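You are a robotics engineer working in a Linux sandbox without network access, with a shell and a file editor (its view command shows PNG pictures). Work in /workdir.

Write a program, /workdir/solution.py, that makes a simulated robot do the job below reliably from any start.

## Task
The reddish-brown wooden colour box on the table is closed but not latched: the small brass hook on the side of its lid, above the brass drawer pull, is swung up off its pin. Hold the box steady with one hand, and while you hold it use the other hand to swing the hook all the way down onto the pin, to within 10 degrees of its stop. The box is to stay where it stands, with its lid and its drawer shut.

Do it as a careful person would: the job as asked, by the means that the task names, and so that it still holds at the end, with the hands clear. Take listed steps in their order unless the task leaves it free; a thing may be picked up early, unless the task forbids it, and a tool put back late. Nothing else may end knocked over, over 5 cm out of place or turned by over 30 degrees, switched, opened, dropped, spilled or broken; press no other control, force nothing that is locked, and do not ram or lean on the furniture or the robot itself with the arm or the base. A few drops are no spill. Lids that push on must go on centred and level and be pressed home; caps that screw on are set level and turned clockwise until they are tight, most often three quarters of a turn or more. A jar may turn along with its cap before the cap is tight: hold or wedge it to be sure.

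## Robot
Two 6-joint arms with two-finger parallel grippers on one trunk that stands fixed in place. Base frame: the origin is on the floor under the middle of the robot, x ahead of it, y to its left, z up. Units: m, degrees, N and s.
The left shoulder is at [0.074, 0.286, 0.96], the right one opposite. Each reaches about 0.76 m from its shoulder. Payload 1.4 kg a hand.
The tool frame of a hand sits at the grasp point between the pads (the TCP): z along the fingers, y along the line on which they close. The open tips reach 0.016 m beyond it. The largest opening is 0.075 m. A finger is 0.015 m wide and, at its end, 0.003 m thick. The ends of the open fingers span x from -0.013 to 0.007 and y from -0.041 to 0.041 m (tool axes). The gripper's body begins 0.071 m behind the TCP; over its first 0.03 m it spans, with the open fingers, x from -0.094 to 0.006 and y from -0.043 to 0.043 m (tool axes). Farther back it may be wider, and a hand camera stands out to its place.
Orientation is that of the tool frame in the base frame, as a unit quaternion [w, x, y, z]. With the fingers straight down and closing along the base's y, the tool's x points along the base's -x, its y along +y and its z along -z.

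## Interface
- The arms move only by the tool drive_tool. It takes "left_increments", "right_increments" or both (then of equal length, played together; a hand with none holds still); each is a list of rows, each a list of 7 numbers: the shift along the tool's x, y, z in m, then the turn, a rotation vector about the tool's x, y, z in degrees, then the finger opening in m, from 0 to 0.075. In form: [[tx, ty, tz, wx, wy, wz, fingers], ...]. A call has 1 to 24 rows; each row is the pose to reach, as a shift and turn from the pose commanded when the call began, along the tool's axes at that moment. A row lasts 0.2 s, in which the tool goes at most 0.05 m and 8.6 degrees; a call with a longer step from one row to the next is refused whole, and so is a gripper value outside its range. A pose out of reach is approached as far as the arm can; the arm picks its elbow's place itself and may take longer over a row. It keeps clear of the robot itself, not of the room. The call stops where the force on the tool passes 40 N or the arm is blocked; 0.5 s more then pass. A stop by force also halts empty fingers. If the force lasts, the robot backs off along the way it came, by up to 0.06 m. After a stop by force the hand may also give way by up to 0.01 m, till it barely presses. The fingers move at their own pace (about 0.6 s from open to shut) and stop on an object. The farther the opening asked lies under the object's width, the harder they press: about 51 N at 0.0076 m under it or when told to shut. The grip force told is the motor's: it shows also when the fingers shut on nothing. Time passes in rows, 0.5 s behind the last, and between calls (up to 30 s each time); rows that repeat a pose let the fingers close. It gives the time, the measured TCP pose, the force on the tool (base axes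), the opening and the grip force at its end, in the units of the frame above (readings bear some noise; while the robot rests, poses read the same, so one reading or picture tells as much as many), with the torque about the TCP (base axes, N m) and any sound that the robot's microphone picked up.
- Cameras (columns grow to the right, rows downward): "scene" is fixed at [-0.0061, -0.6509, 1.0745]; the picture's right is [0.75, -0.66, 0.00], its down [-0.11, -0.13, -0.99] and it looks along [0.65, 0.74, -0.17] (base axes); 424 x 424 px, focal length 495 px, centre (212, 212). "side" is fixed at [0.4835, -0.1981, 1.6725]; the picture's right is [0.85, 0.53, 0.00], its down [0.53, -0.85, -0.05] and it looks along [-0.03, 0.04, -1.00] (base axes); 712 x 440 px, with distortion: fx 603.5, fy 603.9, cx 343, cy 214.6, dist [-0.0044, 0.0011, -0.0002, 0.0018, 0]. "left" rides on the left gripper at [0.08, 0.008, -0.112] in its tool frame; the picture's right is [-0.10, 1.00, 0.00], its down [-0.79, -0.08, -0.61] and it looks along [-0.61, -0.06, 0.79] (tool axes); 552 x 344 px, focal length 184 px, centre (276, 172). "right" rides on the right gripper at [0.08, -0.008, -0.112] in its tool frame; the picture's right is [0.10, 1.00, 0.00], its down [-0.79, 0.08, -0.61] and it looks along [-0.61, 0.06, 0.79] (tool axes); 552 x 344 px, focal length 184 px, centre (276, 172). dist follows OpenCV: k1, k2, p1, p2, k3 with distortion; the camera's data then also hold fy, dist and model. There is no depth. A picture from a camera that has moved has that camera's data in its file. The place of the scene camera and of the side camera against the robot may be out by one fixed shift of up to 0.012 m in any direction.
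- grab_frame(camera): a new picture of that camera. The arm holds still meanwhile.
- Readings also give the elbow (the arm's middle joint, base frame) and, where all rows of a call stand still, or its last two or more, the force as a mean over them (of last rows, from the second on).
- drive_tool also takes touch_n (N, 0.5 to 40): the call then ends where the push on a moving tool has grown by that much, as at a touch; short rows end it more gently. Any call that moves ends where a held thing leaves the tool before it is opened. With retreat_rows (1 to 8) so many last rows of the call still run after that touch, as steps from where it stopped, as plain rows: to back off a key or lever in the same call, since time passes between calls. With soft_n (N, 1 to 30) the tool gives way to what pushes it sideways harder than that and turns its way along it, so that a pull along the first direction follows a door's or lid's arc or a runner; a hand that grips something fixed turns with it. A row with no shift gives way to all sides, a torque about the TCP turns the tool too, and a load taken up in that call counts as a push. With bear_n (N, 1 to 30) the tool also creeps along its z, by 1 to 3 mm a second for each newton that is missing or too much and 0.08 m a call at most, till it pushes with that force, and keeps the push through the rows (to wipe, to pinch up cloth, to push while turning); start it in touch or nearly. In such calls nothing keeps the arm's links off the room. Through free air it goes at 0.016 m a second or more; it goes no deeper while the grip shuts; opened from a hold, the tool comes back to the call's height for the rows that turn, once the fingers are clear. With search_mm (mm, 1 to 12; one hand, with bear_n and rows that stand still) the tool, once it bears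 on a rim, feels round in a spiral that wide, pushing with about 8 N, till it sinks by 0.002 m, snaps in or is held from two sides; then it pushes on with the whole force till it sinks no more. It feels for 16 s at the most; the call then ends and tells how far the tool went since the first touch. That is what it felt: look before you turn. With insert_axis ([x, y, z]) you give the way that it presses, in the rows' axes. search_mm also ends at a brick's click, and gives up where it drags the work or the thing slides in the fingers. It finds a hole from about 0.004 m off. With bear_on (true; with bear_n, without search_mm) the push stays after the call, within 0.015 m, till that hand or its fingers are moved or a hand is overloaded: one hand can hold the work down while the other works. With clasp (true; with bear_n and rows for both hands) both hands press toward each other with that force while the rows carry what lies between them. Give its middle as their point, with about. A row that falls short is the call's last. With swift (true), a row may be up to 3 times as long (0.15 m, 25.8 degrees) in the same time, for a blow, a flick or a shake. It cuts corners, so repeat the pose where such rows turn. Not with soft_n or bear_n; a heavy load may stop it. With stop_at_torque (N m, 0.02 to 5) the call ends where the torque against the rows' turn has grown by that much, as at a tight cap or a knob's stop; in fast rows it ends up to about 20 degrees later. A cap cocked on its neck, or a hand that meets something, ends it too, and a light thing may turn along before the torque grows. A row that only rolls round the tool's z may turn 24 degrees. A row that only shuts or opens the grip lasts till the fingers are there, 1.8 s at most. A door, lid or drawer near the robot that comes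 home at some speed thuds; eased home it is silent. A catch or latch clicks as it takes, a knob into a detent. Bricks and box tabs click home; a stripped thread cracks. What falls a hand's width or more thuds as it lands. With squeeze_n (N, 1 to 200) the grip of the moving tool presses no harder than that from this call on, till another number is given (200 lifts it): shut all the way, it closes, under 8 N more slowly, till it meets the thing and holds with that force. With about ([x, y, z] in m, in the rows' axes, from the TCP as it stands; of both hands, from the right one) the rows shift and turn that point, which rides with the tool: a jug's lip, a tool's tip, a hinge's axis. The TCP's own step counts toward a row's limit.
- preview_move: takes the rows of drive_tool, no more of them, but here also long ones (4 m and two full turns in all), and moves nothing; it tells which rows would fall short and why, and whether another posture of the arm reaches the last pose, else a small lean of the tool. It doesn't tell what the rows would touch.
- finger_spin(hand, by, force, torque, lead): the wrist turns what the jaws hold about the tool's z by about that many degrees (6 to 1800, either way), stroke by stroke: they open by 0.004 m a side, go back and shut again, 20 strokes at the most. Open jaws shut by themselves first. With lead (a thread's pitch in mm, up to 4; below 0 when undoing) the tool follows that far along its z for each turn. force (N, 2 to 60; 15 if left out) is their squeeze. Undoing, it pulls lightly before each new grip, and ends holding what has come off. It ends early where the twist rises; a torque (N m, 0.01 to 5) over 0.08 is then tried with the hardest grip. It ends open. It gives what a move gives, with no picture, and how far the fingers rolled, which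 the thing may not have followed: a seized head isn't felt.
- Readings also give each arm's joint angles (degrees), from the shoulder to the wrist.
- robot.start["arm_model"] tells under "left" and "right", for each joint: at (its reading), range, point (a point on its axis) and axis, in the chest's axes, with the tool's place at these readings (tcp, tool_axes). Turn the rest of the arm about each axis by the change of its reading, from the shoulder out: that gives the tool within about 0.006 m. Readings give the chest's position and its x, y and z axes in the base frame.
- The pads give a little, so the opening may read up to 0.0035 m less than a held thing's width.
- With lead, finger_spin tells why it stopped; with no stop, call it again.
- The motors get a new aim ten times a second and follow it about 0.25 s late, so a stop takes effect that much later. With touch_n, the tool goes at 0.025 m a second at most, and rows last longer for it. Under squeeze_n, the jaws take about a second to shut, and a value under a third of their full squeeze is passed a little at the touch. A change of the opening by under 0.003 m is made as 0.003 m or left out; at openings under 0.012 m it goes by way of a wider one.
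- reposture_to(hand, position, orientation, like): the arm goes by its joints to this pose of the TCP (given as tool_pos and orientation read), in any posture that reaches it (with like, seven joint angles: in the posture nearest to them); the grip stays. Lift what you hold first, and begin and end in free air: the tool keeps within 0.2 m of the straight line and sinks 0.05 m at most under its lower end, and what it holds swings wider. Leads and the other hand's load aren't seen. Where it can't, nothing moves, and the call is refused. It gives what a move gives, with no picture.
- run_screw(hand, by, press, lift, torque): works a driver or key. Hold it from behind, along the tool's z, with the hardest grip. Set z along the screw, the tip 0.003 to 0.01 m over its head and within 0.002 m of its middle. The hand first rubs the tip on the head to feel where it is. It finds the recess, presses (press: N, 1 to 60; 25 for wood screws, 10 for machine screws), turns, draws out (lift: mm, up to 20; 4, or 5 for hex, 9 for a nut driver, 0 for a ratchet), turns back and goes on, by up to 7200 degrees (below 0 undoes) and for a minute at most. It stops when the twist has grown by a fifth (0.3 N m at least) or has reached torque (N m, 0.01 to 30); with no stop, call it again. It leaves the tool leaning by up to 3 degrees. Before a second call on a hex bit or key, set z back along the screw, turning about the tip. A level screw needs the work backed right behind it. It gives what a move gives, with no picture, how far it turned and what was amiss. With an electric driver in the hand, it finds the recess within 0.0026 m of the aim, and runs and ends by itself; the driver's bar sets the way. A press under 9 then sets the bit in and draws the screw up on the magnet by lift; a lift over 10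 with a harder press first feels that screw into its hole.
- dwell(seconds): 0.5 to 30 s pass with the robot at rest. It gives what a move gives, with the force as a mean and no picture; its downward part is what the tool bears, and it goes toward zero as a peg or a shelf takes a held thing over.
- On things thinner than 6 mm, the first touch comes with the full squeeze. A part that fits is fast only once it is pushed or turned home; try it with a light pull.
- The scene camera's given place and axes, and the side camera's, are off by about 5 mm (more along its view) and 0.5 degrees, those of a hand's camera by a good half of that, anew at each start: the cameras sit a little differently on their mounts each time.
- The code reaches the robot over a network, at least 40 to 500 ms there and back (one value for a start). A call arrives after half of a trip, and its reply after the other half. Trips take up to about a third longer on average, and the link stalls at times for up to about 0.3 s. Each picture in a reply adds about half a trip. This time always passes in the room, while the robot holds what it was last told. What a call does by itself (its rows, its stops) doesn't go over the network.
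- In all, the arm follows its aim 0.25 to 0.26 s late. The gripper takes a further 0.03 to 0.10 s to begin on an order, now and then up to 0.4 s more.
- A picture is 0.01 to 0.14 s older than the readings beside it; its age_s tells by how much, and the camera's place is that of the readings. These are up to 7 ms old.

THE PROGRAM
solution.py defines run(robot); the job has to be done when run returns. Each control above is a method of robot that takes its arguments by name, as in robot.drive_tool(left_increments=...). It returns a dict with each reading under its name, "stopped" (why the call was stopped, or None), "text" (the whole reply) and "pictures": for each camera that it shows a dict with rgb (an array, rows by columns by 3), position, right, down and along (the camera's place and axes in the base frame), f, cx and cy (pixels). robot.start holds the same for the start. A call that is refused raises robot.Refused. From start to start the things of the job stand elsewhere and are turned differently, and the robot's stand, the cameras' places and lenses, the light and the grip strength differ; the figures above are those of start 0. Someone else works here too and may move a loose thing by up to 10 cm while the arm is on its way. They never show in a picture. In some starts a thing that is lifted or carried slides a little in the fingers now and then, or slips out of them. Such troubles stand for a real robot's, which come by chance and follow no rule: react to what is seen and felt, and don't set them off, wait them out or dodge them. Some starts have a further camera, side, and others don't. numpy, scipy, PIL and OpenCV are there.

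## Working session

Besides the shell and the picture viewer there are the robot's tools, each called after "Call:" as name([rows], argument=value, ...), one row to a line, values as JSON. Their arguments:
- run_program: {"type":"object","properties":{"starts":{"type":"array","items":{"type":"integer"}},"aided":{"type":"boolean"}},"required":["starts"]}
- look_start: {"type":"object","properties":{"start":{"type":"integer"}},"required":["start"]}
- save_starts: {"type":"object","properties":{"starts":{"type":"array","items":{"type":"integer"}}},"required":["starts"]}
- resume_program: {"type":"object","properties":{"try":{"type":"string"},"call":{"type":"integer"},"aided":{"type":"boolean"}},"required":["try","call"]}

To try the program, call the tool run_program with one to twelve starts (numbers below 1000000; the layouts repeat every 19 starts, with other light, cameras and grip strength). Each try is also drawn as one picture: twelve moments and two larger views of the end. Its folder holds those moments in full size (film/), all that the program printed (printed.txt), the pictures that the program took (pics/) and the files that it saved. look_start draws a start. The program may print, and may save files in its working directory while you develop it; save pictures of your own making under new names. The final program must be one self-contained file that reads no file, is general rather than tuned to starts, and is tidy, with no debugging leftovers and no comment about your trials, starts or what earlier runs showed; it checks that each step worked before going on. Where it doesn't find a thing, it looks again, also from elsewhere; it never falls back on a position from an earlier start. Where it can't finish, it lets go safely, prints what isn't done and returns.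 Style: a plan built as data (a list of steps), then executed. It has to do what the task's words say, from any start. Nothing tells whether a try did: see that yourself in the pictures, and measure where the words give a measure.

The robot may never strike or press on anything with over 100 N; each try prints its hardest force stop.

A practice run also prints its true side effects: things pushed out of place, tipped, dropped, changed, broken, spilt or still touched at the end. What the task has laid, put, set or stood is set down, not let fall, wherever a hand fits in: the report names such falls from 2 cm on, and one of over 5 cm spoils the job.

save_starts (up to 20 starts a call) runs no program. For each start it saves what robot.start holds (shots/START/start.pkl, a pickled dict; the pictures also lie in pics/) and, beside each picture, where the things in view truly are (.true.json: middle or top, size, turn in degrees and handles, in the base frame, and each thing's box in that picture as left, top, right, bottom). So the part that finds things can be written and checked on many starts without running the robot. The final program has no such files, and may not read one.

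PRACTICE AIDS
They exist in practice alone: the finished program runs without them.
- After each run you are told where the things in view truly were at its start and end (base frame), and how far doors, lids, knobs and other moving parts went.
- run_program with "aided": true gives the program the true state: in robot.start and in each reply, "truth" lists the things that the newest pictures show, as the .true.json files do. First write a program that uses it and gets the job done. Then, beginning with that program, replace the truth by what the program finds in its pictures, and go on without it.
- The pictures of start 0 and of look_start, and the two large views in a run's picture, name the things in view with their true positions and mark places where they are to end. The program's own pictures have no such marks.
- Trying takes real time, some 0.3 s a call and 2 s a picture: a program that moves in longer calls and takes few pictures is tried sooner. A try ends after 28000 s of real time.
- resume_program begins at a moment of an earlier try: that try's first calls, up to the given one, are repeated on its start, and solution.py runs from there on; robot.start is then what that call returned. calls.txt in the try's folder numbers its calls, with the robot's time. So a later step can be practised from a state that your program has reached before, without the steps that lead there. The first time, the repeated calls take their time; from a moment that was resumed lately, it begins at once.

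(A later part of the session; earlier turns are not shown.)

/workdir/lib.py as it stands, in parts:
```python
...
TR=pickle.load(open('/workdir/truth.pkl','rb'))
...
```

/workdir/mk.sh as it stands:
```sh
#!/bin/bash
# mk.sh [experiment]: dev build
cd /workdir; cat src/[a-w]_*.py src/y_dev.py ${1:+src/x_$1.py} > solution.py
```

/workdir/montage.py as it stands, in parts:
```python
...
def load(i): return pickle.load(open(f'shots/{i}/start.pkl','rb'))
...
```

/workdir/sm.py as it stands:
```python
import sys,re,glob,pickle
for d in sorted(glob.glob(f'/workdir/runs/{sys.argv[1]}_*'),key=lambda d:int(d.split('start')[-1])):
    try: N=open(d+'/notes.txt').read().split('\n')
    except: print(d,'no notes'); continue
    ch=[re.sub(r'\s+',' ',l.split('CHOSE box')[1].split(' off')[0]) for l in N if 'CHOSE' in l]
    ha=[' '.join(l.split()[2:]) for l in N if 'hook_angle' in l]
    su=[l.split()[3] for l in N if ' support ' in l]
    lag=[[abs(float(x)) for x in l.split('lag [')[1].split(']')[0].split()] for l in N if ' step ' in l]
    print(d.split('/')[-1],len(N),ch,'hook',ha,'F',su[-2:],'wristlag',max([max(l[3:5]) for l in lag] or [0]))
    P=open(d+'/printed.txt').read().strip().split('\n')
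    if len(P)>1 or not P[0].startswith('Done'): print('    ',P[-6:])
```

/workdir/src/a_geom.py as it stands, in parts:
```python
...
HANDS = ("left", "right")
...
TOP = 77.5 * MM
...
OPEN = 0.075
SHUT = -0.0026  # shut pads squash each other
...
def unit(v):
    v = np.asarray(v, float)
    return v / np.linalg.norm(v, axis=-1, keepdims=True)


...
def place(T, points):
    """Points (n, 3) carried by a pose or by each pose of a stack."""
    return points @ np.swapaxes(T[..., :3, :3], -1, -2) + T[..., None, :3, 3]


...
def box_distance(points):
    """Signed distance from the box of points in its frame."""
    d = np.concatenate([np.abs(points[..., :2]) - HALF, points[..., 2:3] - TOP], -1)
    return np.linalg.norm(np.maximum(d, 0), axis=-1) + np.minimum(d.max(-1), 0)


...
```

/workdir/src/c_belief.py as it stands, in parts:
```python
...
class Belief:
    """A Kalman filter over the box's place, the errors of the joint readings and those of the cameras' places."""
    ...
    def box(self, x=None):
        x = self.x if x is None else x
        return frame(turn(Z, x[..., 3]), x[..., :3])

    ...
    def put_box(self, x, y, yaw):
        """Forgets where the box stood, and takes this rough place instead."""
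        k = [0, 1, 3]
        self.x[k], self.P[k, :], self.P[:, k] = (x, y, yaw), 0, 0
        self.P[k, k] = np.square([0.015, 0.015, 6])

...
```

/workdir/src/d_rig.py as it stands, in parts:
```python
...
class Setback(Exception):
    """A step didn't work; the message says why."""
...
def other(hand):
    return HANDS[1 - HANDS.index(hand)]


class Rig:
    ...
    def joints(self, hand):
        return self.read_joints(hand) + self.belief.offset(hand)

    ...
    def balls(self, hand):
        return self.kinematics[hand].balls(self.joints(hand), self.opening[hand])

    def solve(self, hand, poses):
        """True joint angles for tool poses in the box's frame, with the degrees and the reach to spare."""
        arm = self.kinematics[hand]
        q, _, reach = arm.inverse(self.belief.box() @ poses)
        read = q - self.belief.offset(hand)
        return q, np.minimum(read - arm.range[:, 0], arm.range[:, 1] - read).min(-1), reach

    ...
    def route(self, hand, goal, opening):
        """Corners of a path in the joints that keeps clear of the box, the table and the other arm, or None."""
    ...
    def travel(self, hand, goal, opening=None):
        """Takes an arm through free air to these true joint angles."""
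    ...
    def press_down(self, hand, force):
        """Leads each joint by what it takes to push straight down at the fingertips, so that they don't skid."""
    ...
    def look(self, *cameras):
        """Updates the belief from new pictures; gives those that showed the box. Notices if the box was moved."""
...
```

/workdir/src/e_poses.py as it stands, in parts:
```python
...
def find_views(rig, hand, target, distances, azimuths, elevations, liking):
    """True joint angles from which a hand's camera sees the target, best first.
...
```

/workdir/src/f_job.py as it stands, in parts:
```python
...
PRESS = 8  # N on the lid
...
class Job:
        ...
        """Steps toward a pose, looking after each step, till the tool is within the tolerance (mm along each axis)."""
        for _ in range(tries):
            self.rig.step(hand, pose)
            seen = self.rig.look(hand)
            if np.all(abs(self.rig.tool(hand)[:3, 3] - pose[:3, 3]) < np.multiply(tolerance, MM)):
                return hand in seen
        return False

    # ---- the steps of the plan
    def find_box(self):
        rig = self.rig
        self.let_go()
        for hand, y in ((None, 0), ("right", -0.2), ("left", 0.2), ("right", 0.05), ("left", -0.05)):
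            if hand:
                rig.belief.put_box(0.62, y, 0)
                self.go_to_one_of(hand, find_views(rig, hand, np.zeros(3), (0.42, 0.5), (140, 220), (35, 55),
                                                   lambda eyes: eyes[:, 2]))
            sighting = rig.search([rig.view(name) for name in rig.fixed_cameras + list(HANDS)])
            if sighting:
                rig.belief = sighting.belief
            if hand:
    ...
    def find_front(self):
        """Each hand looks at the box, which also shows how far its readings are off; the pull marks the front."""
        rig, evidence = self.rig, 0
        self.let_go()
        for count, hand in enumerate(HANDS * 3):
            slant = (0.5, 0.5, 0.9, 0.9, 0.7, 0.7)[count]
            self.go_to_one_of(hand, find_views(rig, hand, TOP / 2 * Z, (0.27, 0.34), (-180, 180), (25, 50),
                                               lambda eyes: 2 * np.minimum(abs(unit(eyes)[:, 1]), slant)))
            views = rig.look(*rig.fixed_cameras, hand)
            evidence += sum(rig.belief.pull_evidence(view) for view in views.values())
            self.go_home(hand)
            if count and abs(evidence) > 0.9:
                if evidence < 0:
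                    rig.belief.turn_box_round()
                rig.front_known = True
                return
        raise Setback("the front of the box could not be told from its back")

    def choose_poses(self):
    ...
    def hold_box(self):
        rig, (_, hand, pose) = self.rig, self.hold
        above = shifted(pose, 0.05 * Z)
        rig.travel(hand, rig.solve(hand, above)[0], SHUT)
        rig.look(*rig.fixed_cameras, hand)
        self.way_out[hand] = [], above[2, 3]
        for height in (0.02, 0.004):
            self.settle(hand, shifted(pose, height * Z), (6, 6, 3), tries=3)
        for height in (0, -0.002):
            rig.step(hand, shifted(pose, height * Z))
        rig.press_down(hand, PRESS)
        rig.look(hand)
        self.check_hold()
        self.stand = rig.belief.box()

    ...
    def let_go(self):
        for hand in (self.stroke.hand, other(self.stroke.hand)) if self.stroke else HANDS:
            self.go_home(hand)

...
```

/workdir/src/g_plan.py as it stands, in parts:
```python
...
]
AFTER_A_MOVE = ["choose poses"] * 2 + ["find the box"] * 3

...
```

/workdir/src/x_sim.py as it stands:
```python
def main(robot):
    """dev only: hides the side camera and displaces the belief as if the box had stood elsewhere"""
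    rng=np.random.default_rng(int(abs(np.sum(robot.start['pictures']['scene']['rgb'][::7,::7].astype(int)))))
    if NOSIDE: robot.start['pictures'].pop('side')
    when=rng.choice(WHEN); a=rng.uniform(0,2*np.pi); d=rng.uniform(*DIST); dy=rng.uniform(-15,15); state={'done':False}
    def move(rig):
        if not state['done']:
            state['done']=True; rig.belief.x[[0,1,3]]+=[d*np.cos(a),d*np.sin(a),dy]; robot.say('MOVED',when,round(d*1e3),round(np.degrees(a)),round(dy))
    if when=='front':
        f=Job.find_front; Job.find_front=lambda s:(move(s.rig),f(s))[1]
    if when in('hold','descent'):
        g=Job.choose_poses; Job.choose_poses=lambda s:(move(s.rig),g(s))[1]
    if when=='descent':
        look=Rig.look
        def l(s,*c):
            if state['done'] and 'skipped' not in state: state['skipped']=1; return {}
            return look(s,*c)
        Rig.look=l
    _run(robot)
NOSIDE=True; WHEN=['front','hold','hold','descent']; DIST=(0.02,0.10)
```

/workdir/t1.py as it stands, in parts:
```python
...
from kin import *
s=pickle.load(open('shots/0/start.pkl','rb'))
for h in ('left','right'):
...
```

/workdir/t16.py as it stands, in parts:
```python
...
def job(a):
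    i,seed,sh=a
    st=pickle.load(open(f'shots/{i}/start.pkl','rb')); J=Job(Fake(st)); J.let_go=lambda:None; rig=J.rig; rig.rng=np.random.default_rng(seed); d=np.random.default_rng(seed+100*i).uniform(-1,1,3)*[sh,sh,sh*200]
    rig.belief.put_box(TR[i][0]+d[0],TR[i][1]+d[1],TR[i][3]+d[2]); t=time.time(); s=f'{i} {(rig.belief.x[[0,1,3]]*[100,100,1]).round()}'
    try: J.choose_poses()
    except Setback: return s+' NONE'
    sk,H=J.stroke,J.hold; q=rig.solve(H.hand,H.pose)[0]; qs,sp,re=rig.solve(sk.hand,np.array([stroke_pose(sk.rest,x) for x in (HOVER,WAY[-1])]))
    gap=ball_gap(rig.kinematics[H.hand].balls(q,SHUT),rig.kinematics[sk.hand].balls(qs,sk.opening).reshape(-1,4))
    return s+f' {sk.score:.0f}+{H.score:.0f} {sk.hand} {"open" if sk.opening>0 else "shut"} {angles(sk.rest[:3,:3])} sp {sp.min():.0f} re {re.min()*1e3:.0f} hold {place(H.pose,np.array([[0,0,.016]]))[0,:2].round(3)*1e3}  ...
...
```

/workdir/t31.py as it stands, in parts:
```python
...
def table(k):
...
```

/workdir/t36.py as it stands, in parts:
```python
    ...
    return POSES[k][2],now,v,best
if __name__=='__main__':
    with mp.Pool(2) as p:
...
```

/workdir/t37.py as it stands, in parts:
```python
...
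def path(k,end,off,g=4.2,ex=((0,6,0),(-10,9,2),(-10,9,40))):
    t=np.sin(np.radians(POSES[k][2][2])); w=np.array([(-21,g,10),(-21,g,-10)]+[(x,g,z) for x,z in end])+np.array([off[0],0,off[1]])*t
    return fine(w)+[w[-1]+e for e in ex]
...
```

```bash
cd /workdir; python3 sm.py 019; grep -h MOVED runs/019_*/notes.txt; cat runs/019_start4/notes.txt | cut -c1-170 | head -50
```

```text
019_start0 83 [' [ 531.4 -147.2 763.2 -53.7] right shut 40+26 [-91. 26. 10.] hold [-44.5 10.9 80.7] slant 37', ' [ 584.1 -144.6 763.1 -53. ] right shut 40+25 [-90. 26. 10.] hold [-44.3 7. 81.2] slant 45'] hook ['78 0.18', '0 0.23'] F ['6.79', '6.88'] wristlag 0.8
     ['hold the box: the box has been moved', 'Done: the hook is seen 0 degrees from its stop.']
019_start2 85 [' [570.7 130.8 760.4 -42. ] right shut 40+28 [-90. 26. 10.] hold [-44.5 11.3 79. ] slant 17', ' [616.7 78.4 760.7 -45. ] right shut 40+26 [-91. 28. 10.] hold [-44.2 2.1 80. ] slant 29'] hook ['80 0.21', '1 0.26'] F ['7.78', '7.77'] wristlag 0.4
     ['hold the box: the box has been moved', 'Done: the hook is seen 1 degrees from its stop.']
019_start4 114 [' [ 648. -113.6 760.9 -21.8] right shut 40+24 [-86. 28. 18.] hold [-42. 35.7 78.6] slant 40'] hook ['78 0.23', '1 0.24'] F ['6.33', '6.24'] wristlag 0.6
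     ['find its front: the box has been moved', 'Done: the hook is seen 1 degrees from its stop.']
019_start6 89 [' [ 623.3 -172.7 760.4 -52.5] right shut 40+24 [-91. 26. 10.] hold [-62.7 -4. 81.5] slant 52', ' [ 596.4 -159.9 760.9 -58.4] right shut 40+24 [-90. 26. 10.] hold [-45.3 3.6 81.5] slant 49'] hook ['78 0.16', '1 0.24'] F ['6.65', '6.88'] wristlag 1.0
     ['hold the box: the box has been moved', 'Done: the hook is seen 1 degrees from its stop.']
019_start9 92 [' [639.7 -85.1 761.3 259.9] left shut 40+26 [111. 30. 10.] hold [ 48.8 -16.9 80.6] slant 36'] hook ['78 0.21', '0 0.23'] F ['9.37', '9.25'] wristlag 0.6
     ['find its front: the box has been moved', 'Done: the hook is seen 0 degrees from its stop.']
019_start10 86 [' [662. 151.6 762.6 4.5] right shut 37+26 [-42. 28. 62.] hold [-35.1 10.5 80.2] slant 32', ' [606.6 96.8 762.4 -2.9] right shut 39+27 [-78. 28. 33.] hold [-38.5 25.1 79.5] slant 23'] hook ['78 0.24', '0 0.23'] F ['9.5', '9.64'] wristlag 0.5
     ['hold the box: the box has been moved', 'Done: the hook is seen 0 degrees from its stop.']
019_start12 85 [' [ 627.4 -110.2 760.5 2.1] right shut 39+25 [-83. 25. 32.] hold [-31.2 22. 78.9] slant 36', ' [634.7 -26.4 760.5 9. ] right shut 39+26 [-84. 25. 41.] hold [-32.1 29. 78.5] slant 27'] hook ['81 0.23', '1 0.27'] F ['7.17', '6.85'] wristlag 0.7
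     ['hold the box: the box has been moved', 'Done: the hook is seen 1 degrees from its stop.']
019_start16 81 [' [646.1 88.4 761.9 247.7] left shut 40+23 [-90. 27. 10.] hold [82.3 -4.4 80. ] slant 43'] hook ['79 0.18', '-1 0.22'] F ['7.32', '7.03'] wristlag 0.6
     ['find its front: the box has been moved', 'Done: the hook is seen 0 degrees from its stop.']
[13] MOVED hold 51 186 -1
[17] MOVED hold 78 45 7
[17] MOVED hold 84 265 -7
[3] MOVED front 70 290 -13
[13] MOVED hold 70 132 3
[3] MOVED front 71 125 1
[13] MOVED hold 27 333 6
[3] MOVED front 22 327 7
[0] STEP find the box
[3]    try [ 64. -12. 155.] scene 46/61 left 0/0 right 0/0
[3]    try [ 62. -12. 255.] scene 0/54 left 0/0 right 0/0
[3]    try [ 63. -13. 140.] scene 46/61 left 0/0 right 0/0
[3]    try [ 61. -14. 190.] scene 0/62 left 0/0 right 0/0
[3]    try [ 62. -12.  75.] scene 0/54 left 0/0 right 0/0
[3]    try [ 64. -12. 155.] scene 46/61 left 0/0 right 0/0
[3] STEP find its front
[3] MOVED front 71 125 1
[3] travel left [ 23.  31.  78.  28.  76. -54.]
[8]    try [ 64. -13. 155.] scene 45/61 left 38/50
[8]    try [ 62. -12. 255.] scene 0/52 left 22/43
[8]    try [ 63. -14. 100.] scene 0/59 left 0/42
[8]    try [ 64. -13. 155.] scene 45/61 left 38/50
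[8]    try [ 64. -12. 140.] scene 46/61 left 38/50
[8] SETBACK the box has been moved None
[8] STEP find its front
[8] travel left [46. 22. 81. 79. 91. 43.]
[10] travel left [ 23.  38.  75.  29.  58. -59.]
[14]   look scene 47/61 left 66/72 err [-0.7  1.3  1.8] hook 80.0 0.3s
[14]   pull scene 1.0
[14]   pull left 1.0
[14] travel left [46. 22. 81. 79. 91. 43.]
[16] travel right [ 21.  22.  89.  41.  75. -23.]
[20]   look scene 46/61 right 54/86 err [-4.3  0.5  3.7] hook 80.0 1.2s
[20]   pull scene 1.0
[20]   pull right 0.94
[20] travel right [14.  8. 97. 73. 90. 14.]
[21] STEP choose poses
[21] CHOSE box [ 648.  -113.6  760.9  -21.8] right shut 40+24 [-86.  28.  18.] hold [-42.   35.7  78.6] slant 40 off [-0.5  0.9 -0.7  1.3  0.9 -2.9] [ 0.6 -0.8  0.6 -1.5 
[21] STEP hold the box
[21] travel left [29. 60. 46. 34. 90. 94.]
[25]   look scene 49/68 left 51/68 err [ 1.4 -0.7  5.2] hook 80.0 1.0s
[26] step left to [-42.   35.7  98.6] err [-2.6  0.7 -3. ] dq [-0.1  1.1  5.8 -5.6 -0.3  0.8] lag [ 0.1 -0.2 -0.5 -0.1  0.2  0.1] F [-10.4, 6.3, -0.9]
[27]   look left 57/75 err [-1.7  1.8 -2.9] hook 80.0 0.2s
[28] step left to [-42.   35.7  82.6] err [0.7 1.2 4.6] dq [ 0.1  0.5  1.6 -2.9  0.1  0.2] lag [ 0.1  0.3 -0.5  0.3  0.2 -0.1] F [1.7, -2.0, 0.7]
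[29]   look left 57/76 err [0.9 1.  4.4] hook 80.0 0.6s
[30] step left to [-42.   35.7  82.6] err [-1.6 -0.5 -1.8] dq [ 0.2  0.1  1.  -0.7  0.1 -0. ] lag [ 0.   0.2 -1.   0.5  0.1 -0.1] F [-1.5, 1.0, -0.1]
[31]   look left 55/75 err [-1.6  0.3 -2.1] hook 80.0 0.6s
[32] step left to [-42.   35.7  78.6] err [0.6 0.9 0.8] dq [-0.   0.4 -0.3 -0.5  0.1  0.1] lag [ 0.1  0.2 -0.8  0.6  0.1 -0.2] F [1.8, -2.1, -0.4]
[33] step left to [-42.   35.7  76.6] err [ 0.3 -0.8  2.8] dq [ 0.1  0.1 -0.2  0.1 -0.  -0.2] lag [ 0.   0.2 -0.3  0.   0.2  0.1] F [0.4, 0.1, -1.1]
[35] support left 2.38 tip [-42.4  36.8  76.7] lag [ 0.1  1.   0.6  1.9  0.3 -0.3] [-1.72, 0.89, 2.38]
[37] support left 3.11 tip [-42.6  36.1  75.9] lag [ 0.   1.4  1.   3.1  0.7 -0.5] [-0.6, 0.41, 3.11]
[39] support left 3.08 tip [-43.4  36.6  75.5] lag [ 0.   1.9  1.3  3.8  0.8 -0.7] [-4.72, 2.56, 3.08]
[41] support left 4.17 tip [-43.5  37.1  74.9] lag [ 0.1  2.2  1.6  4.8  1.  -0.8] [-4.42, 2.12, 4.17]
[43] support left 6.19 tip [-43.6  36.8  74.5] lag [ 0.1  2.7  1.8  6.   1.2 -1. ] [2.88, -1.7, 6.19]
[44]   look left 52/73 err [-0.5 -0.1  1.3] hook 79.9 0.8s
[45] support left 6.33 tip [-42.6  35.6  77.9] lag [ 0.1  2.7  1.8  6.   1.2 -1. ] [2.91, -1.76, 6.33]
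[45] STEP find the hook
[45] travel right [ -3.  48.  78.   3.  43. -25.]
```

View /workdir/runs/019_start10/film.png

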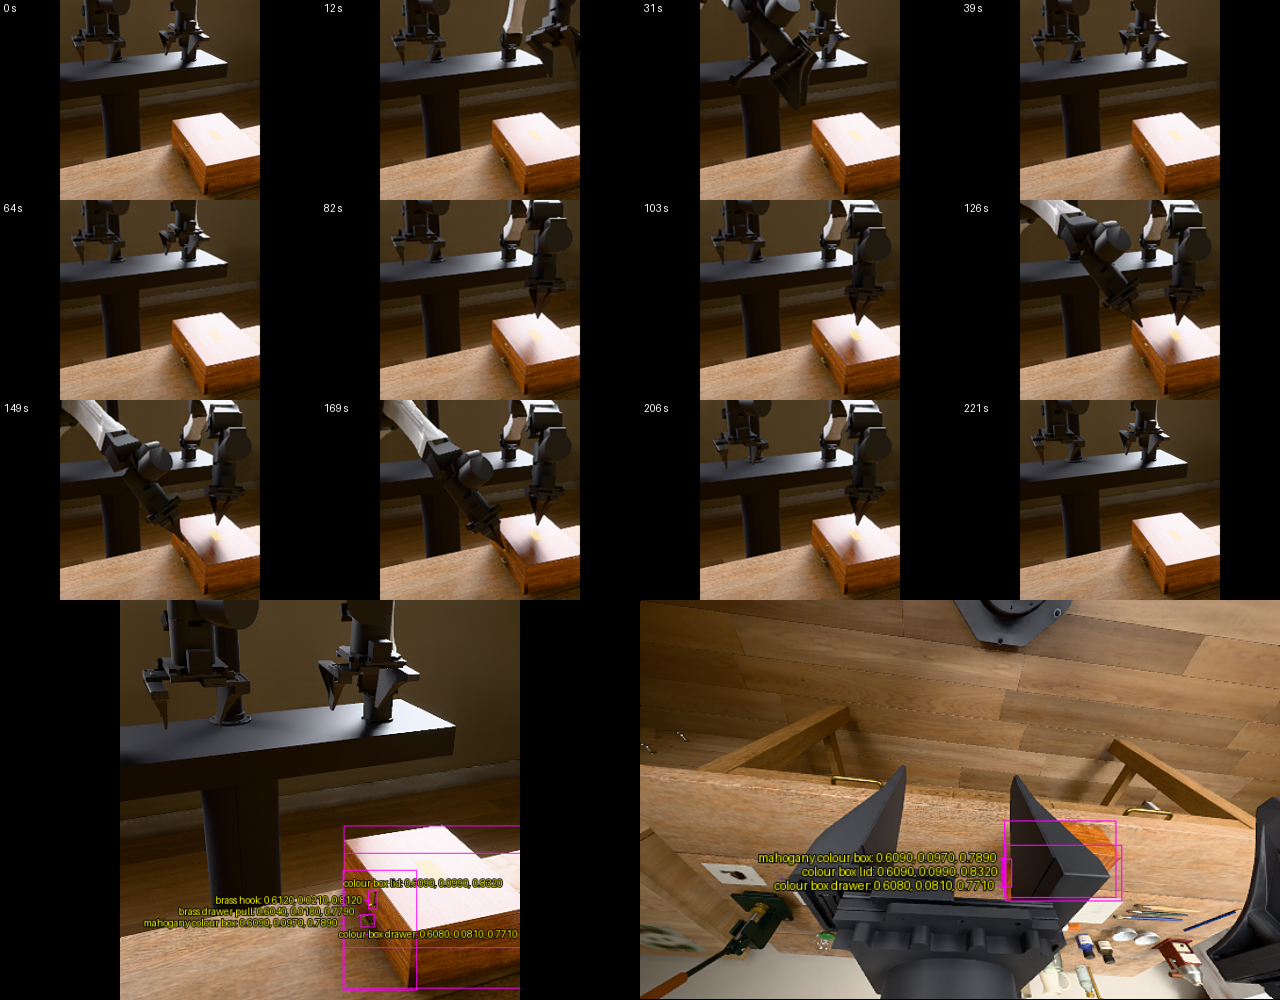

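```bash
cd /workdir; sed -i "s/^NOSIDE=.*/NOSIDE=True; WHEN=['descent']; DIST=(0.006,0.08)/" src/x_sim.py; ./mk.sh sim
```

```text
(no output)
```

Call:
run_program(starts=[13,15,17,18,8,14], aided=true)

```text
start 13: the program ran to its end; ended at 342 s after 129 calls; force stops 0; side effects: none; picture: runs/020_start13/film.png
truly, at the start (base frame, m): mahogany colour box middle [0.589, -0.067, 0.789], turned -35.0 degrees; brass hook middle [0.542, -0.126, 0.825], turned to 80.0 degrees (shut 0.0, open 80.0); brass drawer pull middle [0.543, -0.132, 0.779], turned to 0.1 degrees (shut 0.0, open 85.0); colour box lid middle [0.59, -0.065, 0.832], turned to -0.0 degrees (shut 0.0, open 100.0); colour box drawer middle [0.58, -0.08, 0.771], slid to 0.0 (shut 0.0, open 0.11)
truly, at the end (base frame, m): mahogany colour box middle [0.588, -0.066, 0.789], turned -35.0 degrees; brass hook middle [0.551, -0.132, 0.812], turned to 0.0 degrees (shut 0.0, open 80.0); brass drawer pull middle [0.542, -0.131, 0.779], turned to 2.2 degrees (shut 0.0, open 85.0); colour box lid middle [0.589, -0.064, 0.832], turned to -0.0 degrees (shut 0.0, open 100.0); colour box drawer middle [0.578, -0.079, 0.771], slid to 0.0 (shut 0.0, open 0.11)
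truly, parts that move: brass hook turns from 0 (shut) to 80 (open) degrees: 80 at the start, 0 to 80 on the way, 0 at the end; brass drawer pull turns from 0 (shut) to 85 (open) degrees: 0.1 at the start, 0.1 to 2.2 on the way, 2.2 at the end; colour box lid turns from 0 (shut) to 100 (open) degrees: -0 at the start, -0 to -0 on the way, -0 at the end; colour box drawer slides from 0 (shut) to 110 (open) mm: 0 at the start, 0 to 0 on the way, 0 at the end; left ribbon tab turns from 0 (shut) to 50 (open) degrees: -0 at the start, -0 to -0 on the way, -0 at the end; right ribbon tab turns from 0 (shut) to 50 (open) degrees: -1 at the start, -1 to -1 on the way, -1 at the end; supply drawer slides from 0 (shut) to 320 (open) mm: 0 at the start, 0 to 0 on the way, 0 at the end
swing the hook down: the fingertip is not seen above the hook
hold the box: the box has been moved
Done: the hook is seen 0 degrees from its stop.

start 15: the program ran to its end; ended at 291 s after 126 calls; force stops 0; side effects: none; picture: runs/020_start15/film.png
truly, at the start (base frame, m): mahogany colour box middle [0.607, -0.07, 0.789], turned -67.0 degrees; brass hook middle [0.536, -0.095, 0.825], turned to 80.0 degrees (shut 0.0, open 80.0); brass drawer pull middle [0.534, -0.101, 0.779], turned to 0.1 degrees (shut 0.0, open 85.0); colour box lid middle [0.609, -0.069, 0.832], turned to -0.0 degrees (shut 0.0, open 100.0); colour box drawer middle [0.592, -0.076, 0.771], slid to 0.0 (shut 0.0, open 0.11)
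truly, at the end (base frame, m): mahogany colour box middle [0.607, -0.07, 0.789], turned -67.0 degrees; brass hook middle [0.541, -0.107, 0.812], turned to -0.0 degrees (shut 0.0, open 80.0); brass drawer pull middle [0.534, -0.101, 0.779], turned to 2.3 degrees (shut 0.0, open 85.0); colour box lid middle [0.609, -0.069, 0.832], turned to -0.0 degrees (shut 0.0, open 100.0); colour box drawer middle [0.592, -0.076, 0.771], slid to 0.0 (shut 0.0, open 0.11)
truly, parts that move: brass hook turns from 0 (shut) to 80 (open) degrees: 80 at the start, 0 to 80 on the way, -0 at the end; brass drawer pull turns from 0 (shut) to 85 (open) degrees: 0.1 at the start, 0.1 to 2.3 on the way, 2.3 at the end; colour box lid turns from 0 (shut) to 100 (open) degrees: -0 at the start, -0 to -0 on the way, -0 at the end; colour box drawer slides from 0 (shut) to 110 (open) mm: 0 at the start, 0 to 0 on the way, 0 at the end; supply drawer slides from 0 (shut) to 320 (open) mm: 0 at the start, 0 to 0 on the way, 0 at the end
check the hook: the hook stands 27 degrees from its stop
Done: the hook is seen 1 degrees from its stop.

start 17: the program ran to its end; ended at 203 s after 82 calls; force stops 0; side effects: none; picture: runs/020_start17/film.png
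truly, at the start (base frame, m): mahogany colour box middle [0.587, -0.222, 0.789], turned -52.0 degrees; brass hook middle [0.525, -0.265, 0.825], turned to 80.0 degrees (shut 0.0, open 80.0); brass drawer pull middle [0.524, -0.271, 0.779], turned to 0.1 degrees (shut 0.0, open 85.0); colour box lid middle [0.589, -0.221, 0.832], turned to -0.0 degrees (shut 0.0, open 100.0); colour box drawer middle [0.575, -0.232, 0.771], slid to 0.0 (shut 0.0, open 0.11)
truly, at the end (base frame, m): mahogany colour box middle [0.587, -0.222, 0.789], turned -52.0 degrees; brass hook middle [0.533, -0.275, 0.812], turned to -0.0 degrees (shut 0.0, open 80.0); brass drawer pull middle [0.524, -0.271, 0.779], turned to 1.1 degrees (shut 0.0, open 85.0); colour box lid middle [0.589, -0.221, 0.832], turned to -0.0 degrees (shut 0.0, open 100.0); colour box drawer middle [0.575, -0.232, 0.771], slid to 0.0 (shut 0.0, open 0.11)
truly, parts that move: brass hook turns from 0 (shut) to 80 (open) degrees: 80 at the start, -0 to 80 on the way, -0 at the end; brass drawer pull turns from 0 (shut) to 85 (open) degrees: 0.1 at the start, 0.1 to 1.1 on the way, 1.1 at the end; colour box lid turns from 0 (shut) to 100 (open) degrees: -0 at the start, -0 to -0 on the way, -0 at the end; colour box drawer slides from 0 (shut) to 110 (open) mm: 0 at the start, 0 to 0 on the way, 0 at the end; supply drawer slides from 0 (shut) to 320 (open) mm: 0 at the start, 0 to 0 on the way, 0 at the end; right ribbon tab turns from 0 (shut) to 50 (open) degrees: -1 at the start, -1 to -1 on the way, -1 at the end
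hold the box: the box has been moved
Done: the hook is seen 1 degrees from its stop.

start 18: the program ran to its end; ended at 306 s after 114 calls; force stops 0; side effects: none; picture: runs/020_start18/film.png
truly, at the start (base frame, m): mahogany colour box middle [0.63, -0.1, 0.789], turned -113.0 degrees; brass hook middle [0.562, -0.067, 0.825], turned to 80.0 degrees (shut 0.0, open 80.0); brass drawer pull middle [0.557, -0.069, 0.779], turned to 0.1 degrees (shut 0.0, open 85.0); colour box lid middle [0.632, -0.101, 0.832], turned to -0.0 degrees (shut 0.0, open 100.0); colour box drawer middle [0.615, -0.094, 0.771], slid to 0.0 (shut 0.0, open 0.11)
truly, at the end (base frame, m): mahogany colour box middle [0.63, -0.101, 0.789], turned -113.0 degrees; brass hook middle [0.557, -0.079, 0.812], turned to -0.0 degrees (shut 0.0, open 80.0); brass drawer pull middle [0.557, -0.07, 0.779], turned to 1.8 degrees (shut 0.0, open 85.0); colour box lid middle [0.632, -0.101, 0.832], turned to -0.0 degrees (shut 0.0, open 100.0); colour box drawer middle [0.615, -0.094, 0.771], slid to 0.0 (shut 0.0, open 0.11)
truly, parts that move: brass hook turns from 0 (shut) to 80 (open) degrees: 80 at the start, 0 to 80 on the way, -0 at the end; brass drawer pull turns from 0 (shut) to 85 (open) degrees: 0.1 at the start, 0.1 to 1.8 on the way, 1.8 at the end; colour box lid turns from 0 (shut) to 100 (open) degrees: -0 at the start, -0 to -0 on the way, -0 at the end; colour box drawer slides from 0 (shut) to 110 (open) mm: 0 at the start, 0 to 0 on the way, 0 at the end; left ribbon tab turns from 0 (shut) to 50 (open) degrees: -0 at the start, -0 to -0 on the way, -0 at the end; supply drawer slides from 0 (shut) to 320 (open) mm: 0 at the start, 0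 to 0 on the way, 0 at the end
find the hook: the box has been moved
Done: the hook is seen 1 degrees from its stop.

start 8: the program ran to its end; ended at 210 s after 90 calls; force stops 0; side effects: none; picture: runs/020_start8/film.png
truly, at the start (base frame, m): mahogany colour box middle [0.675, -0.114, 0.789], turned -89.0 degrees; brass hook middle [0.599, -0.111, 0.825], turned to 80.0 degrees (shut 0.0, open 80.0); brass drawer pull middle [0.596, -0.115, 0.779], turned to 0.1 degrees (shut 0.0, open 85.0); colour box lid middle [0.677, -0.114, 0.832], turned to -0.0 degrees (shut 0.0, open 100.0); colour box drawer middle [0.659, -0.114, 0.771], slid to 0.0 (shut 0.0, open 0.11)
truly, at the end (base frame, m): mahogany colour box middle [0.675, -0.114, 0.789], turned -89.0 degrees; brass hook middle [0.6, -0.123, 0.812], turned to -0.0 degrees (shut 0.0, open 80.0); brass drawer pull middle [0.596, -0.115, 0.779], turned to 1.1 degrees (shut 0.0, open 85.0); colour box lid middle [0.677, -0.114, 0.832], turned to -0.0 degrees (shut 0.0, open 100.0); colour box drawer middle [0.659, -0.114, 0.771], slid to 0.0 (shut 0.0, open 0.11)
truly, parts that move: brass hook turns from 0 (shut) to 80 (open) degrees: 80 at the start, -0 to 80 on the way, -0 at the end; brass drawer pull turns from 0 (shut) to 85 (open) degrees: 0.1 at the start, 0.1 to 1.1 on the way, 1.1 at the end; colour box lid turns from 0 (shut) to 100 (open) degrees: -0 at the start, -0 to -0 on the way, -0 at the end; colour box drawer slides from 0 (shut) to 110 (open) mm: 0 at the start, 0 to 0 on the way, 0 at the end; supply drawer slides from 0 (shut) to 320 (open) mm: 0 at the start, 0 to 0 on the way, 0 at the end; right ribbon tab turns from 0 (shut) to 50 (open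) degrees: -1 at the start, -1 to -1 on the way, -1 at the end
hold the box: the box has been moved
Done: the hook is seen 0 degrees from its stop.

start 14: the program ran to its end; ended at 220 s after 93 calls; force stops 0; side effects: none; picture: runs/020_start14/film.png
truly, at the start (base frame, m): mahogany colour box middle [0.57, 0.065, 0.789], turned 169.0 degrees; brass hook middle [0.589, 0.138, 0.825], turned to 80.0 degrees (shut 0.0, open 80.0); colour box lid middle [0.57, 0.063, 0.832], turned to -0.0 degrees (shut 0.0, open 100.0); brass drawer pull middle [0.585, 0.143, 0.779], turned to 0.1 degrees (shut 0.0, open 85.0); colour box drawer middle [0.573, 0.081, 0.771], slid to 0.0 (shut 0.0, open 0.11)
truly, at the end (base frame, m): mahogany colour box middle [0.57, 0.065, 0.789], turned 169.0 degrees; brass hook middle [0.576, 0.14, 0.812], turned to -0.0 degrees (shut 0.0, open 80.0); colour box lid middle [0.57, 0.063, 0.832], turned to -0.0 degrees (shut 0.0, open 100.0); brass drawer pull middle [0.585, 0.143, 0.779], turned to 1.2 degrees (shut 0.0, open 85.0); colour box drawer middle [0.573, 0.081, 0.771], slid to 0.0 (shut 0.0, open 0.11)
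truly, parts that move: brass hook turns from 0 (shut) to 80 (open) degrees: 80 at the start, -0 to 80 on the way, -0 at the end; colour box lid turns from 0 (shut) to 100 (open) degrees: -0 at the start, -0 to -0 on the way, -0 at the end; brass drawer pull turns from 0 (shut) to 85 (open) degrees: 0.1 at the start, 0.1 to 1.2 on the way, 1.2 at the end; colour box drawer slides from 0 (shut) to 110 (open) mm: 0 at the start, 0 to 0 on the way, 0 at the end; pen drawer slides from 0 (shut) to 320 (open) mm: 0 at the start, 0 to 0 on the way, 0 at the end; left ribbon tab turns from 0 (shut) to 50 (open) degrees: -0 at the start, -0 to -0 on the way, -0 at the end
hold the box: the box has been moved
Done: the hook is seen 0 degrees from its stop.
```

```bash
cd /workdir; for s in 13 15 18; do echo == $s; grep -v " step \|support\|pull " runs/020_start$s/notes.txt | cut -c1-150 | sed -n '6,48p'; done
```

```text
== 13
[7] travel left [42. 16. 80. 88. 90. 42.]
[8] travel right [ 23.  19.  88.  46.  66. -12.]
[12]   look scene 60/74 right 48/72 err [ -9.7 -17.3   2.3] hook 80.0 1.2s
[12] travel right [ 3.  9. 95. 76. 89.  6.]
[13] STEP choose poses
[13] MOVED descent 40 98 -3
[13] CHOSE box [578.9 -23.5 761.4 -38.2] right shut 40+26 [-91.  26.  10.] hold [-42.6   7.7  80.1] slant 30 off [-2.1  0.7  0.3  2.8 -0.2 -2.1] [-0.3
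[13] STEP hold the box
[13] travel left [28. 54. 46. 51. 84.  9.]
[16]   look left 54/80 err [-22.7  11.9  -9.4] hook 80.0 1.0s
[18]   look left 48/81 err [-1.  -2.6  1. ] hook 80.0 0.7s
[20]   look left 58/86 err [0.8 1.3 3.5] hook 80.0 0.8s
[22]   look left 57/86 err [0.3 1.1 1.9] hook 80.0 0.7s
[35]   look left 69/91 err [-8.1  1.3 -4.2] hook 79.9 0.2s
[36] STEP find the hook
[36] travel right [ 11.  28. 116. -14.  33. -40.]
[39]   look right 69/91 err [-17.2  11.5  -1.2] hook 79.8 0.9s
[39]   hook_angle None 0.0
[39] travel right [ 11.  24. 117.  -6.  38. -28.]
[41]   look right 62/105 err [-7.1 -1.8 -0.9] hook 79.8 0.8s
[41]   hook_angle 83 0.17
[41] STEP swing the hook down
[42] travel right [18. 35. 84. 33. 83. 54.]
[46]    try [ 60.  -7. 140.] scene 52/69 right 0/73
[46]    try [ 63.  -7. 240.] scene 45/71 right 0/46
[46]    try [ 66. -12. 145.] scene 0/64 right 0/38
[46]    try [ 68. -10. 230.] scene 0/72 right 0/45
[46]    try [ 68. -10.  50.] scene 0/72 right 0/45
[46]    try [ 66. -12. 145.] scene 0/64 right 0/38
[46]   look scene 0/64 right 0/38 err [-1.3 -0.2  2.8] hook 79.7 11.3s
[49]    try [ 66. -12. 145.] scene 0/69 right 0/34
[49]    try [ 69. -12. 220.] scene 0/63 right 0/24
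[49]    try [ 60.  -7. 140.] scene 51/67 right 0/70
[49]    try [ 64.  -7. 230.] scene 41/69 right 0/44
[49]    try [ 69. -12.  40.] scene 0/63 right 0/24
[49]    try [ 66. -12. 145.] scene 0/69 right 0/34
[49]   look scene 0/69 right 0/34 err [-0.7 -0.2  2.1] hook 79.6 12.7s
[49] SETBACK the fingertip is not seen above the hook None
[49] STEP choose poses
[52] travel right [ 5. 11. 94. 74. 84.  5.]
[54] travel left [40. 16. 79. 92. 91. 39.]
[55] CHOSE box [580.2 -26.7 766.3 -37. ] right shut 40+26 [-91.  26.  10.] hold [-36.2  10.1  80.3] slant 32 off [-3.3  0.2 -0.5  8.   0.6 -3.4] [ 1.2
[55] STEP hold the box
== 15
[7] travel left [45. 19. 84. 78. 89. 44.]
[8] travel right [ 28.  26.  75.  48. 100.  16.]
[12]   look scene 44/52 right 59/63 err [-5.  -4.3  5.7] hook 80.0 0.3s
[12] travel right [27.  8. 87. 83. 89. 31.]
[13] STEP choose poses
[13] MOVED descent 21 39 -4
[13] CHOSE box [630.7 -51.5 763.7 -70.9] right shut 40+23 [89. 26. 10.] hold [-63.2  31.8  81.5] slant 52 off [-1.1  0.4 -0.2  1.  -1.  -1.8] [ 0.3 -0
[13] STEP hold the box
[13] travel left [18. 59. 46. 28. 64.  6.]
[17]   look left 46/78 err [-2.7 -6.7  2.4] hook 80.0 0.9s
[19]   look left 44/79 err [ 1.  -2.6 -1.5] hook 80.0 0.8s
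[21]   look left 46/82 err [2.5 2.2 7. ] hook 80.0 0.7s
[23]   look left 46/85 err [ 0.7 -0.2 -2.4] hook 80.0 0.6s
[36]   look left 50/88 err [ 1.7 -0.3  3. ] hook 79.9 0.8s
[37] STEP find the hook
[37] travel right [ 23.  28. 122. -37.  78. -12.]
[40]   look right 60/93 err [5.5 9.9 1.9] hook 79.8 1.0s
[40]   hook_angle 78 0.05
[40] travel right [ 25.  22. 118. -18.  79.   1.]
[42]   look right 70/99 err [-3.8  2.9  3.3] hook 79.7 0.8s
[42]   hook_angle 81 0.05
[42] travel right [ 31.  27. 121. -36. 117.  18.]
[44]   look right 75/90 err [-4.8 -1.8 -0.4] hook 79.7 0.2s
[44]   hook_angle 80 0.21
[44] STEP swing the hook down
[45] travel right [ 35.  41.  78.  37. 105. -82.]
[48]   look right 46/71 err [-0.2 11.  -3. ] hook 79.6 1.0s
[50]   look right 48/65 err [-0.9 -1.2 -0.5] hook 79.6 0.6s
[52]   look right 48/67 err [-0.6  2.2  2.5] hook 79.5 0.5s
[54]   look right 47/66 err [-0.4 -2.9 -1.8] hook 79.5 0.6s
[56]   look right 47/66 err [-1.6 -0.2  0.2] hook 79.5 0.5s
[58]   look right 47/66 err [-1.5  0.1 -1. ] hook 72.6 0.6s
[60]   look right 51/67 err [-1.2  0.5  1.5] hook 67.4 0.2s
[62]   look right 49/65 err [ 1.1 -2.7 -3.5] hook 50.7 0.1s
[64]   look right 49/65 err [-0.4 -0.1  1.4] hook 50.7 0.1s
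[66]   look right 50/66 err [ 0.2  1.6 -0.3] hook 44.1 0.1s
[68]   look right 51/66 err [-0.2 -0.6  1.6] hook 42.9 0.1s
[70]   look right 47/68 err [-1.2 -0.8 -1.9] hook 31.5 0.6s
[72]   look right 50/69 err [ 0.7 -2.1 -0.1] hook 30.5 0.7s
[74]   look right 51/69 err [ 1.5 -1.7 -0.3] hook 30.7 0.6s
[76]   look right 50/70 err [-0.7 -1.   0.2] hook 29.6 0.7s
[78]   look right 53/70 err [-0.7 -0.7  1.2] hook 26.5 0.2s
[81] STEP check the hook
== 18
[3]    try [ 62. -12.  10.] scene 0/58 left 0/0 right 0/21
[3]    try [ 62. -11.  70.] scene 39/57 left 0/0 right 10/20
[3] STEP find its front
[3] travel left [ 37.  43.  60.  39. 103.  17.]
[7]   look scene 37/57 left 62/66 err [-10.6   5.5  -8.6] hook 80.0 0.3s
[7] travel left [43. 13. 84. 84. 92. 39.]
[8] travel right [15. 23. 80. 50. 99. 32.]
[12]   look scene 36/55 right 44/81 err [-8.  11.9  4.1] hook 80.0 1.0s
[12] travel right [29. 10. 95. 75. 90. 25.]
[13] STEP choose poses
[13] MOVED descent 62 169 -4
[13] CHOSE box [570.8 -88.2 760.6 243.7] left shut 40+27 [-90.  28.  10.] hold [53.2 22.2 79.6] slant 25 off [-0.2  1.  -0.5  1.4  1.  -3.5] [ 1.  -1.
[13] STEP hold the box
[13] travel right [13. 52. 48. 59. 77. -1.]
[17]    try [ 63. -11.  70.] scene 28/41 right 41/84
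[17]    try [ 64. -13. 160.] scene 0/55 right 0/87
[17]    try [ 63. -11.  70.] scene 28/41 right 41/84
[17]    try [ 64. -14. 160.] scene 0/55 right 0/87
[17]    try [ 64. -14. 160.] scene 0/55 right 0/87
[17]    try [ 63. -11. 250.] scene 28/41 right 41/84
[17]   look scene 28/41 right 41/84 err [ 2.1 -2.4 -0.6] hook 80.0 13.3s
[20]    try [ 63. -11.  70.] scene 29/38 right 0/85
[20]    try [ 64. -13. 160.] scene 0/48 right 0/88
[20]    try [ 64. -13. 160.] scene 0/48 right 0/88
[20]    try [ 63. -11. 250.] scene 29/38 right 0/85
[20]    try [ 62. -13. 125.] scene 0/49 right 0/83
[20]    try [ 64. -15. 215.] scene 0/45 right 0/85
[20]   look scene 0/45 right 0/85 err [1.  0.5 1.9] hook 80.0 11.4s
[32]    try [ 62. -11.  65.] scene 29/37 right 45/90
[32]    try [ 64. -13. 160.] scene 0/47 right 0/91
[32]    try [ 64. -13. 160.] scene 0/47 right 0/91
[32]    try [ 62. -11. 245.] scene 29/37 right 45/90
[32]    try [ 63. -11.  80.] scene 28/37 right 45/90
[32]    try [ 64. -14. 170.] scene 23/47 right 0/91
[32]   look scene 23/47 right 0/91 err [0.2 2.7 4.3] hook 79.9 10.6s
[33] STEP find the hook
[33] travel left [ 45.  33. 105. -16. 125.  24.]
[37]    try [ 63. -12.  65.] scene 29/37 left 62/71
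[37] SETBACK the box has been moved None
[37] STEP choose poses
[37] travel left [42. 14. 83. 84. 92. 38.]
[40] travel right [29.  9. 95. 75. 90. 25.]
[41] CHOSE box [ 630.5 -100.   761.8  247.6] left shut 40+26 [102.  30.  10.] hold [ 39.8 -10.6  80.3] slant 32 off [-0.1  1.4 -1.2  1.6  1.5 -3.5] [ 
```

```bash
cd /workdir; cat > t38.py <<'EOF'
from lib import *
import multiprocessing as mp
class Fake:
    def __init__(s,st): s.start=st
def job(i):
    st=pickle.load(open(f'shots/{i}/start.pkl','rb')); J=Job(Fake(st)); rig=J.rig
    rig.belief.put_box(TR[i][0],TR[i][1],TR[i][3]); s=f'{i}'
    for hand in HANDS:
        qs=find_views(rig, hand, TOP / 2 * Z, (0.27, 0.34), (-180, 180), (25, 50), lambda eyes: 2 * np.minimum(abs(unit(eyes)[:, 1]), 0.5))
        b=rig.kinematics[hand].balls(qs[0],OPEN); p=place(np.linalg.inv(rig.belief.box()),b[:,:3])
        c=rig.route(hand,qs[0],OPEN); path=np.vstack([rig.joints(hand),c]); q=np.linspace(path[:-1],path[1:],20,axis=1).reshape(-1,6); bb=rig.kinematics[hand].balls(q,OPEN)
        s+=f' | {hand} low {(p[:,2]-b[:,3]).min()*1e3:.0f} gap {(box_distance(p)-b[:,3]).min()*1e3:.0f} pathlow {((bb[...,2]-bb[...,3]).min()-0.76)*1e3:.0f}'
    return s
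if __name__=='__main__':
    with mp.Pool(2) as p:
        for r in p.map(job,range(19)): print(r)
EOF
python3 t38.py
```

```text
0 | left low 154 gap 89 pathlow 154 | right low 199 gap 124 pathlow 188
1 | left low 142 gap 80 pathlow 142 | right low 174 gap 105 pathlow 172
2 | left low 166 gap 90 pathlow 166 | right low 183 gap 113 pathlow 183
3 | left low 173 gap 97 pathlow 173 | right low 143 gap 66 pathlow 143
4 | left low 150 gap 81 pathlow 150 | right low 161 gap 87 pathlow 158
5 | left low 159 gap 109 pathlow 159 | right low 158 gap 99 pathlow 158
6 | left low 153 gap 92 pathlow 153 | right low 203 gap 128 pathlow 203
7 | left low 175 gap 115 pathlow 173 | right low 175 gap 113 pathlow 175
8 | left low 153 gap 103 pathlow 153 | right low 181 gap 118 pathlow 181
9 | left low 171 gap 113 pathlow 168 | right low 192 gap 118 pathlow 185
10 | left low 198 gap 121 pathlow 189 | right low 163 gap 91 pathlow 162
11 | left low 181 gap 110 pathlow 175 | right low 196 gap 125 pathlow 191
12 | left low 181 gap 104 pathlow 174 | right low 151 gap 85 pathlow 151
13 | left low 157 gap 85 pathlow 157 | right low 187 gap 116 pathlow 181
14 | left low 173 gap 114 pathlow 173 | right low 165 gap 99 pathlow 165
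15 | left low 172 gap 109 pathlow 172 | right low 180 gap 104 pathlow 180
16 | left low 191 gap 122 pathlow 191 | right low 162 gap 101 pathlow 162
17 | left low 133 gap 78 pathlow 133 | right low 199 gap 125 pathlow 191
18 | left low 172 gap 116 pathlow 172 | right low 185 gap 119 pathlow 184
```

```bash
cd /workdir; cp -r src old/src_v2; python3 - <<'EOF'
import re
p='src/f_job.py'; s=open(p).read()
s=s.replace('''    # ---- the steps of the plan
    def find_box(self):
        rig = self.rig
        self.let_go()
''','''    def watch(self, *hands):
        """Looks with the fixed cameras and with these hands; the box has to show where it is taken to be."""
        if not self.rig.look(*self.rig.fixed_cameras, *hands):
            raise Setback("the box is not seen where it was")

    def hands(self):
        """The working hand, then the holding one."""
        return (self.stroke.hand, other(self.stroke.hand)) if self.stroke else HANDS

    # ---- the steps of the plan
    def find_box(self):
        """Starts afresh: searches the pictures for the box, and if need be sends each hand to look over the table."""
        rig = self.rig
        self.let_go()
        rig.belief, rig.front_known = Belief(rig.kinematics), False
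''')
s=s.replace('''        rig, evidence = self.rig, 0
        self.let_go()
''','''        rig, evidence = self.rig, 0
''')
s=s.replace('''        rig.travel(hand, rig.solve(hand, above)[0], SHUT)
        rig.look(*rig.fixed_cameras, hand)
''','''        rig.travel(hand, rig.solve(hand, above)[0], SHUT)
        self.watch(hand)
''')
s=s.replace('''        rig.press_down(hand, PRESS)
        rig.look(hand)
''','''        rig.press_down(hand, PRESS)
        self.watch(hand)
''')
s=s.replace('''        for hand in (self.stroke.hand, other(self.stroke.hand)) if self.stroke else HANDS:
''','''        for hand in self.hands():
''')
open(p,'w').write(s)
p='src/g_plan.py'; s=open(p).read()
s=s.replace('''AFTER_A_MOVE = ["choose poses"] * 2 + ["find the box"] * 3''','''AFTER_A_MOVE = ["find the box"] * 5''')
s=s.replace("    for hand in HANDS:\n        try:","    for hand in job.hands():\n        try:")
open(p,'w').write(s)
EOF
cat > t39.py <<'EOF'
from lib import *
import multiprocessing as mp, time
class Fake:
    def __init__(s,st): s.start=st
st=pickle.load(open('shots/0/start.pkl','rb'))
def job(a):
    x,y,yaw=a; J=Job(Fake(st)); J.let_go=lambda:None; rig=J.rig; rig.belief.put_box(x,y,yaw)
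    try: J.choose_poses()
    except Setback: return '  ---  '
    return '%s%s%2.0f+%2.0f'%(J.stroke.hand[0],'o' if J.stroke.opening>0 else 's',J.stroke.score,J.hold.score)
if __name__=='__main__':
    yaws=list(range(-180,180,20))
    with mp.Pool(2) as p:
        print('          ',' '.join('%7d'%v for v in yaws))
        for y in eval(sys.argv[1]):
            for x in eval(sys.argv[2]):
                print('%5.2f %5.2f'%(x,y),' '.join(p.map(job,[(x,y,w) for w in yaws])),flush=True)
EOF
time python3 t39.py "(-0.22,-0.08,0.08)" "(0.53,0.6,0.66,0.72)"
```

```text
              -180    -160    -140    -120    -100     -80     -60     -40     -20       0      20      40      60      80     100     120     140     160
 0.53 -0.22 ls39+29 ls39+29 ls40+29 ls40+29 rs40+24 rs40+23 rs40+25 rs40+25 rs40+25 rs40+25 rs40+25 rs39+25 rs34+25 ro14+25   ---     ---   ls35+29 ls38+29
 0.60 -0.22 ls37+28 ls38+28 ls39+28 ls39+28 ls39+28 ls38+27 rs40+23 rs40+23 rs40+24 rs40+24 rs39+24 rs36+24 ro25+24   ---     ---     ---   lo12+28 ls35+28
 0.66 -0.22 ls35+26 ls37+27 ls38+27 ls38+26 ls38+26 ls36+25 rs40+17 rs40+22 rs40+22 rs39+22 rs38+22 ro30+12   ---     ---     ---     ---     ---     ---  
 0.72 -0.22   ---     ---     ---     ---     ---     ---     ---     ---     ---   rs38+ 6   ---     ---     ---     ---     ---     ---     ---     ---  
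 0.53 -0.08 ls39+29 ls40+28 ls40+28 ls40+28 ls40+26 rs40+25 rs40+26 rs40+27 rs40+27 rs40+27 rs40+27 rs39+27 rs36+27 ro27+27   ---   lo30+28 ls37+29 ls39+29
 0.60 -0.08 ls39+27 ls39+27 ls40+27 ls40+26 ls40+25 rs40+23 rs40+25 rs40+25 rs40+26 rs40+26 rs39+26 rs37+26 ro30+26   ---     ---     ---   ls31+27 ls37+27
 0.66 -0.08 ls38+26 ls39+26 ls39+26 ls40+25 ls40+25 rs40+23 rs40+24 rs40+24 rs40+25 rs39+25 rs38+25 rs33+25   ---     ---     ---     ---   lo13+26 ls35+26
 0.72 -0.08 ls35+25 ls37+25 ls38+24 ls39+24 ls39+24 ls38+22 rs40+18 rs40+23 rs39+23 rs38+23 rs35+23   ---     ---     ---     ---     ---     ---   lo16+24
Still running in the background as job /tmp/bash_jobs.1000/96d478115814 (pid 5774).
```

```bash
cd /workdir; sleep 420; cat /tmp/bash_jobs.1000/96d478115814/stdout | tail -5
```

```text
 0.72 -0.08 ls35+25 ls37+25 ls38+24 ls39+24 ls39+24 ls38+22 rs40+18 rs40+23 rs39+23 rs38+23 rs35+23   ---     ---     ---     ---     ---     ---   lo16+24
 0.53  0.08 ls40+27 ls40+27 ls40+27 ls40+26 ls40+25 ls40+24 rs40+27 rs40+28 rs40+28 rs40+29 rs39+29 rs39+29 rs35+29 ro22+27 lo14+27 lo30+27 ls38+27 ls39+27
 0.60  0.08 ls39+26 ls40+26 ls40+26 ls40+25 ls40+24 rs40+25 rs40+26 rs40+27 rs40+27 rs39+27 rs39+27 rs36+27 ro23+27   ---     ---   lo20+26 ls35+26 ls38+26
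 0.66  0.08 ls39+25 ls39+25 ls40+24 ls40+24 ls40+23 ls39+23 rs40+25 rs40+25 rs39+26 rs39+26 rs36+26 ro28+26   ---     ---     ---     ---   lo28+25 ls36+25
 0.72  0.08 ls37+23 ls38+23 ls39+23 ls40+22 ls40+19 rs38+23 rs39+24 rs39+24 rs38+24 rs36+25 rs28+25   ---     ---     ---     ---     ---     ---   lo29+23
```

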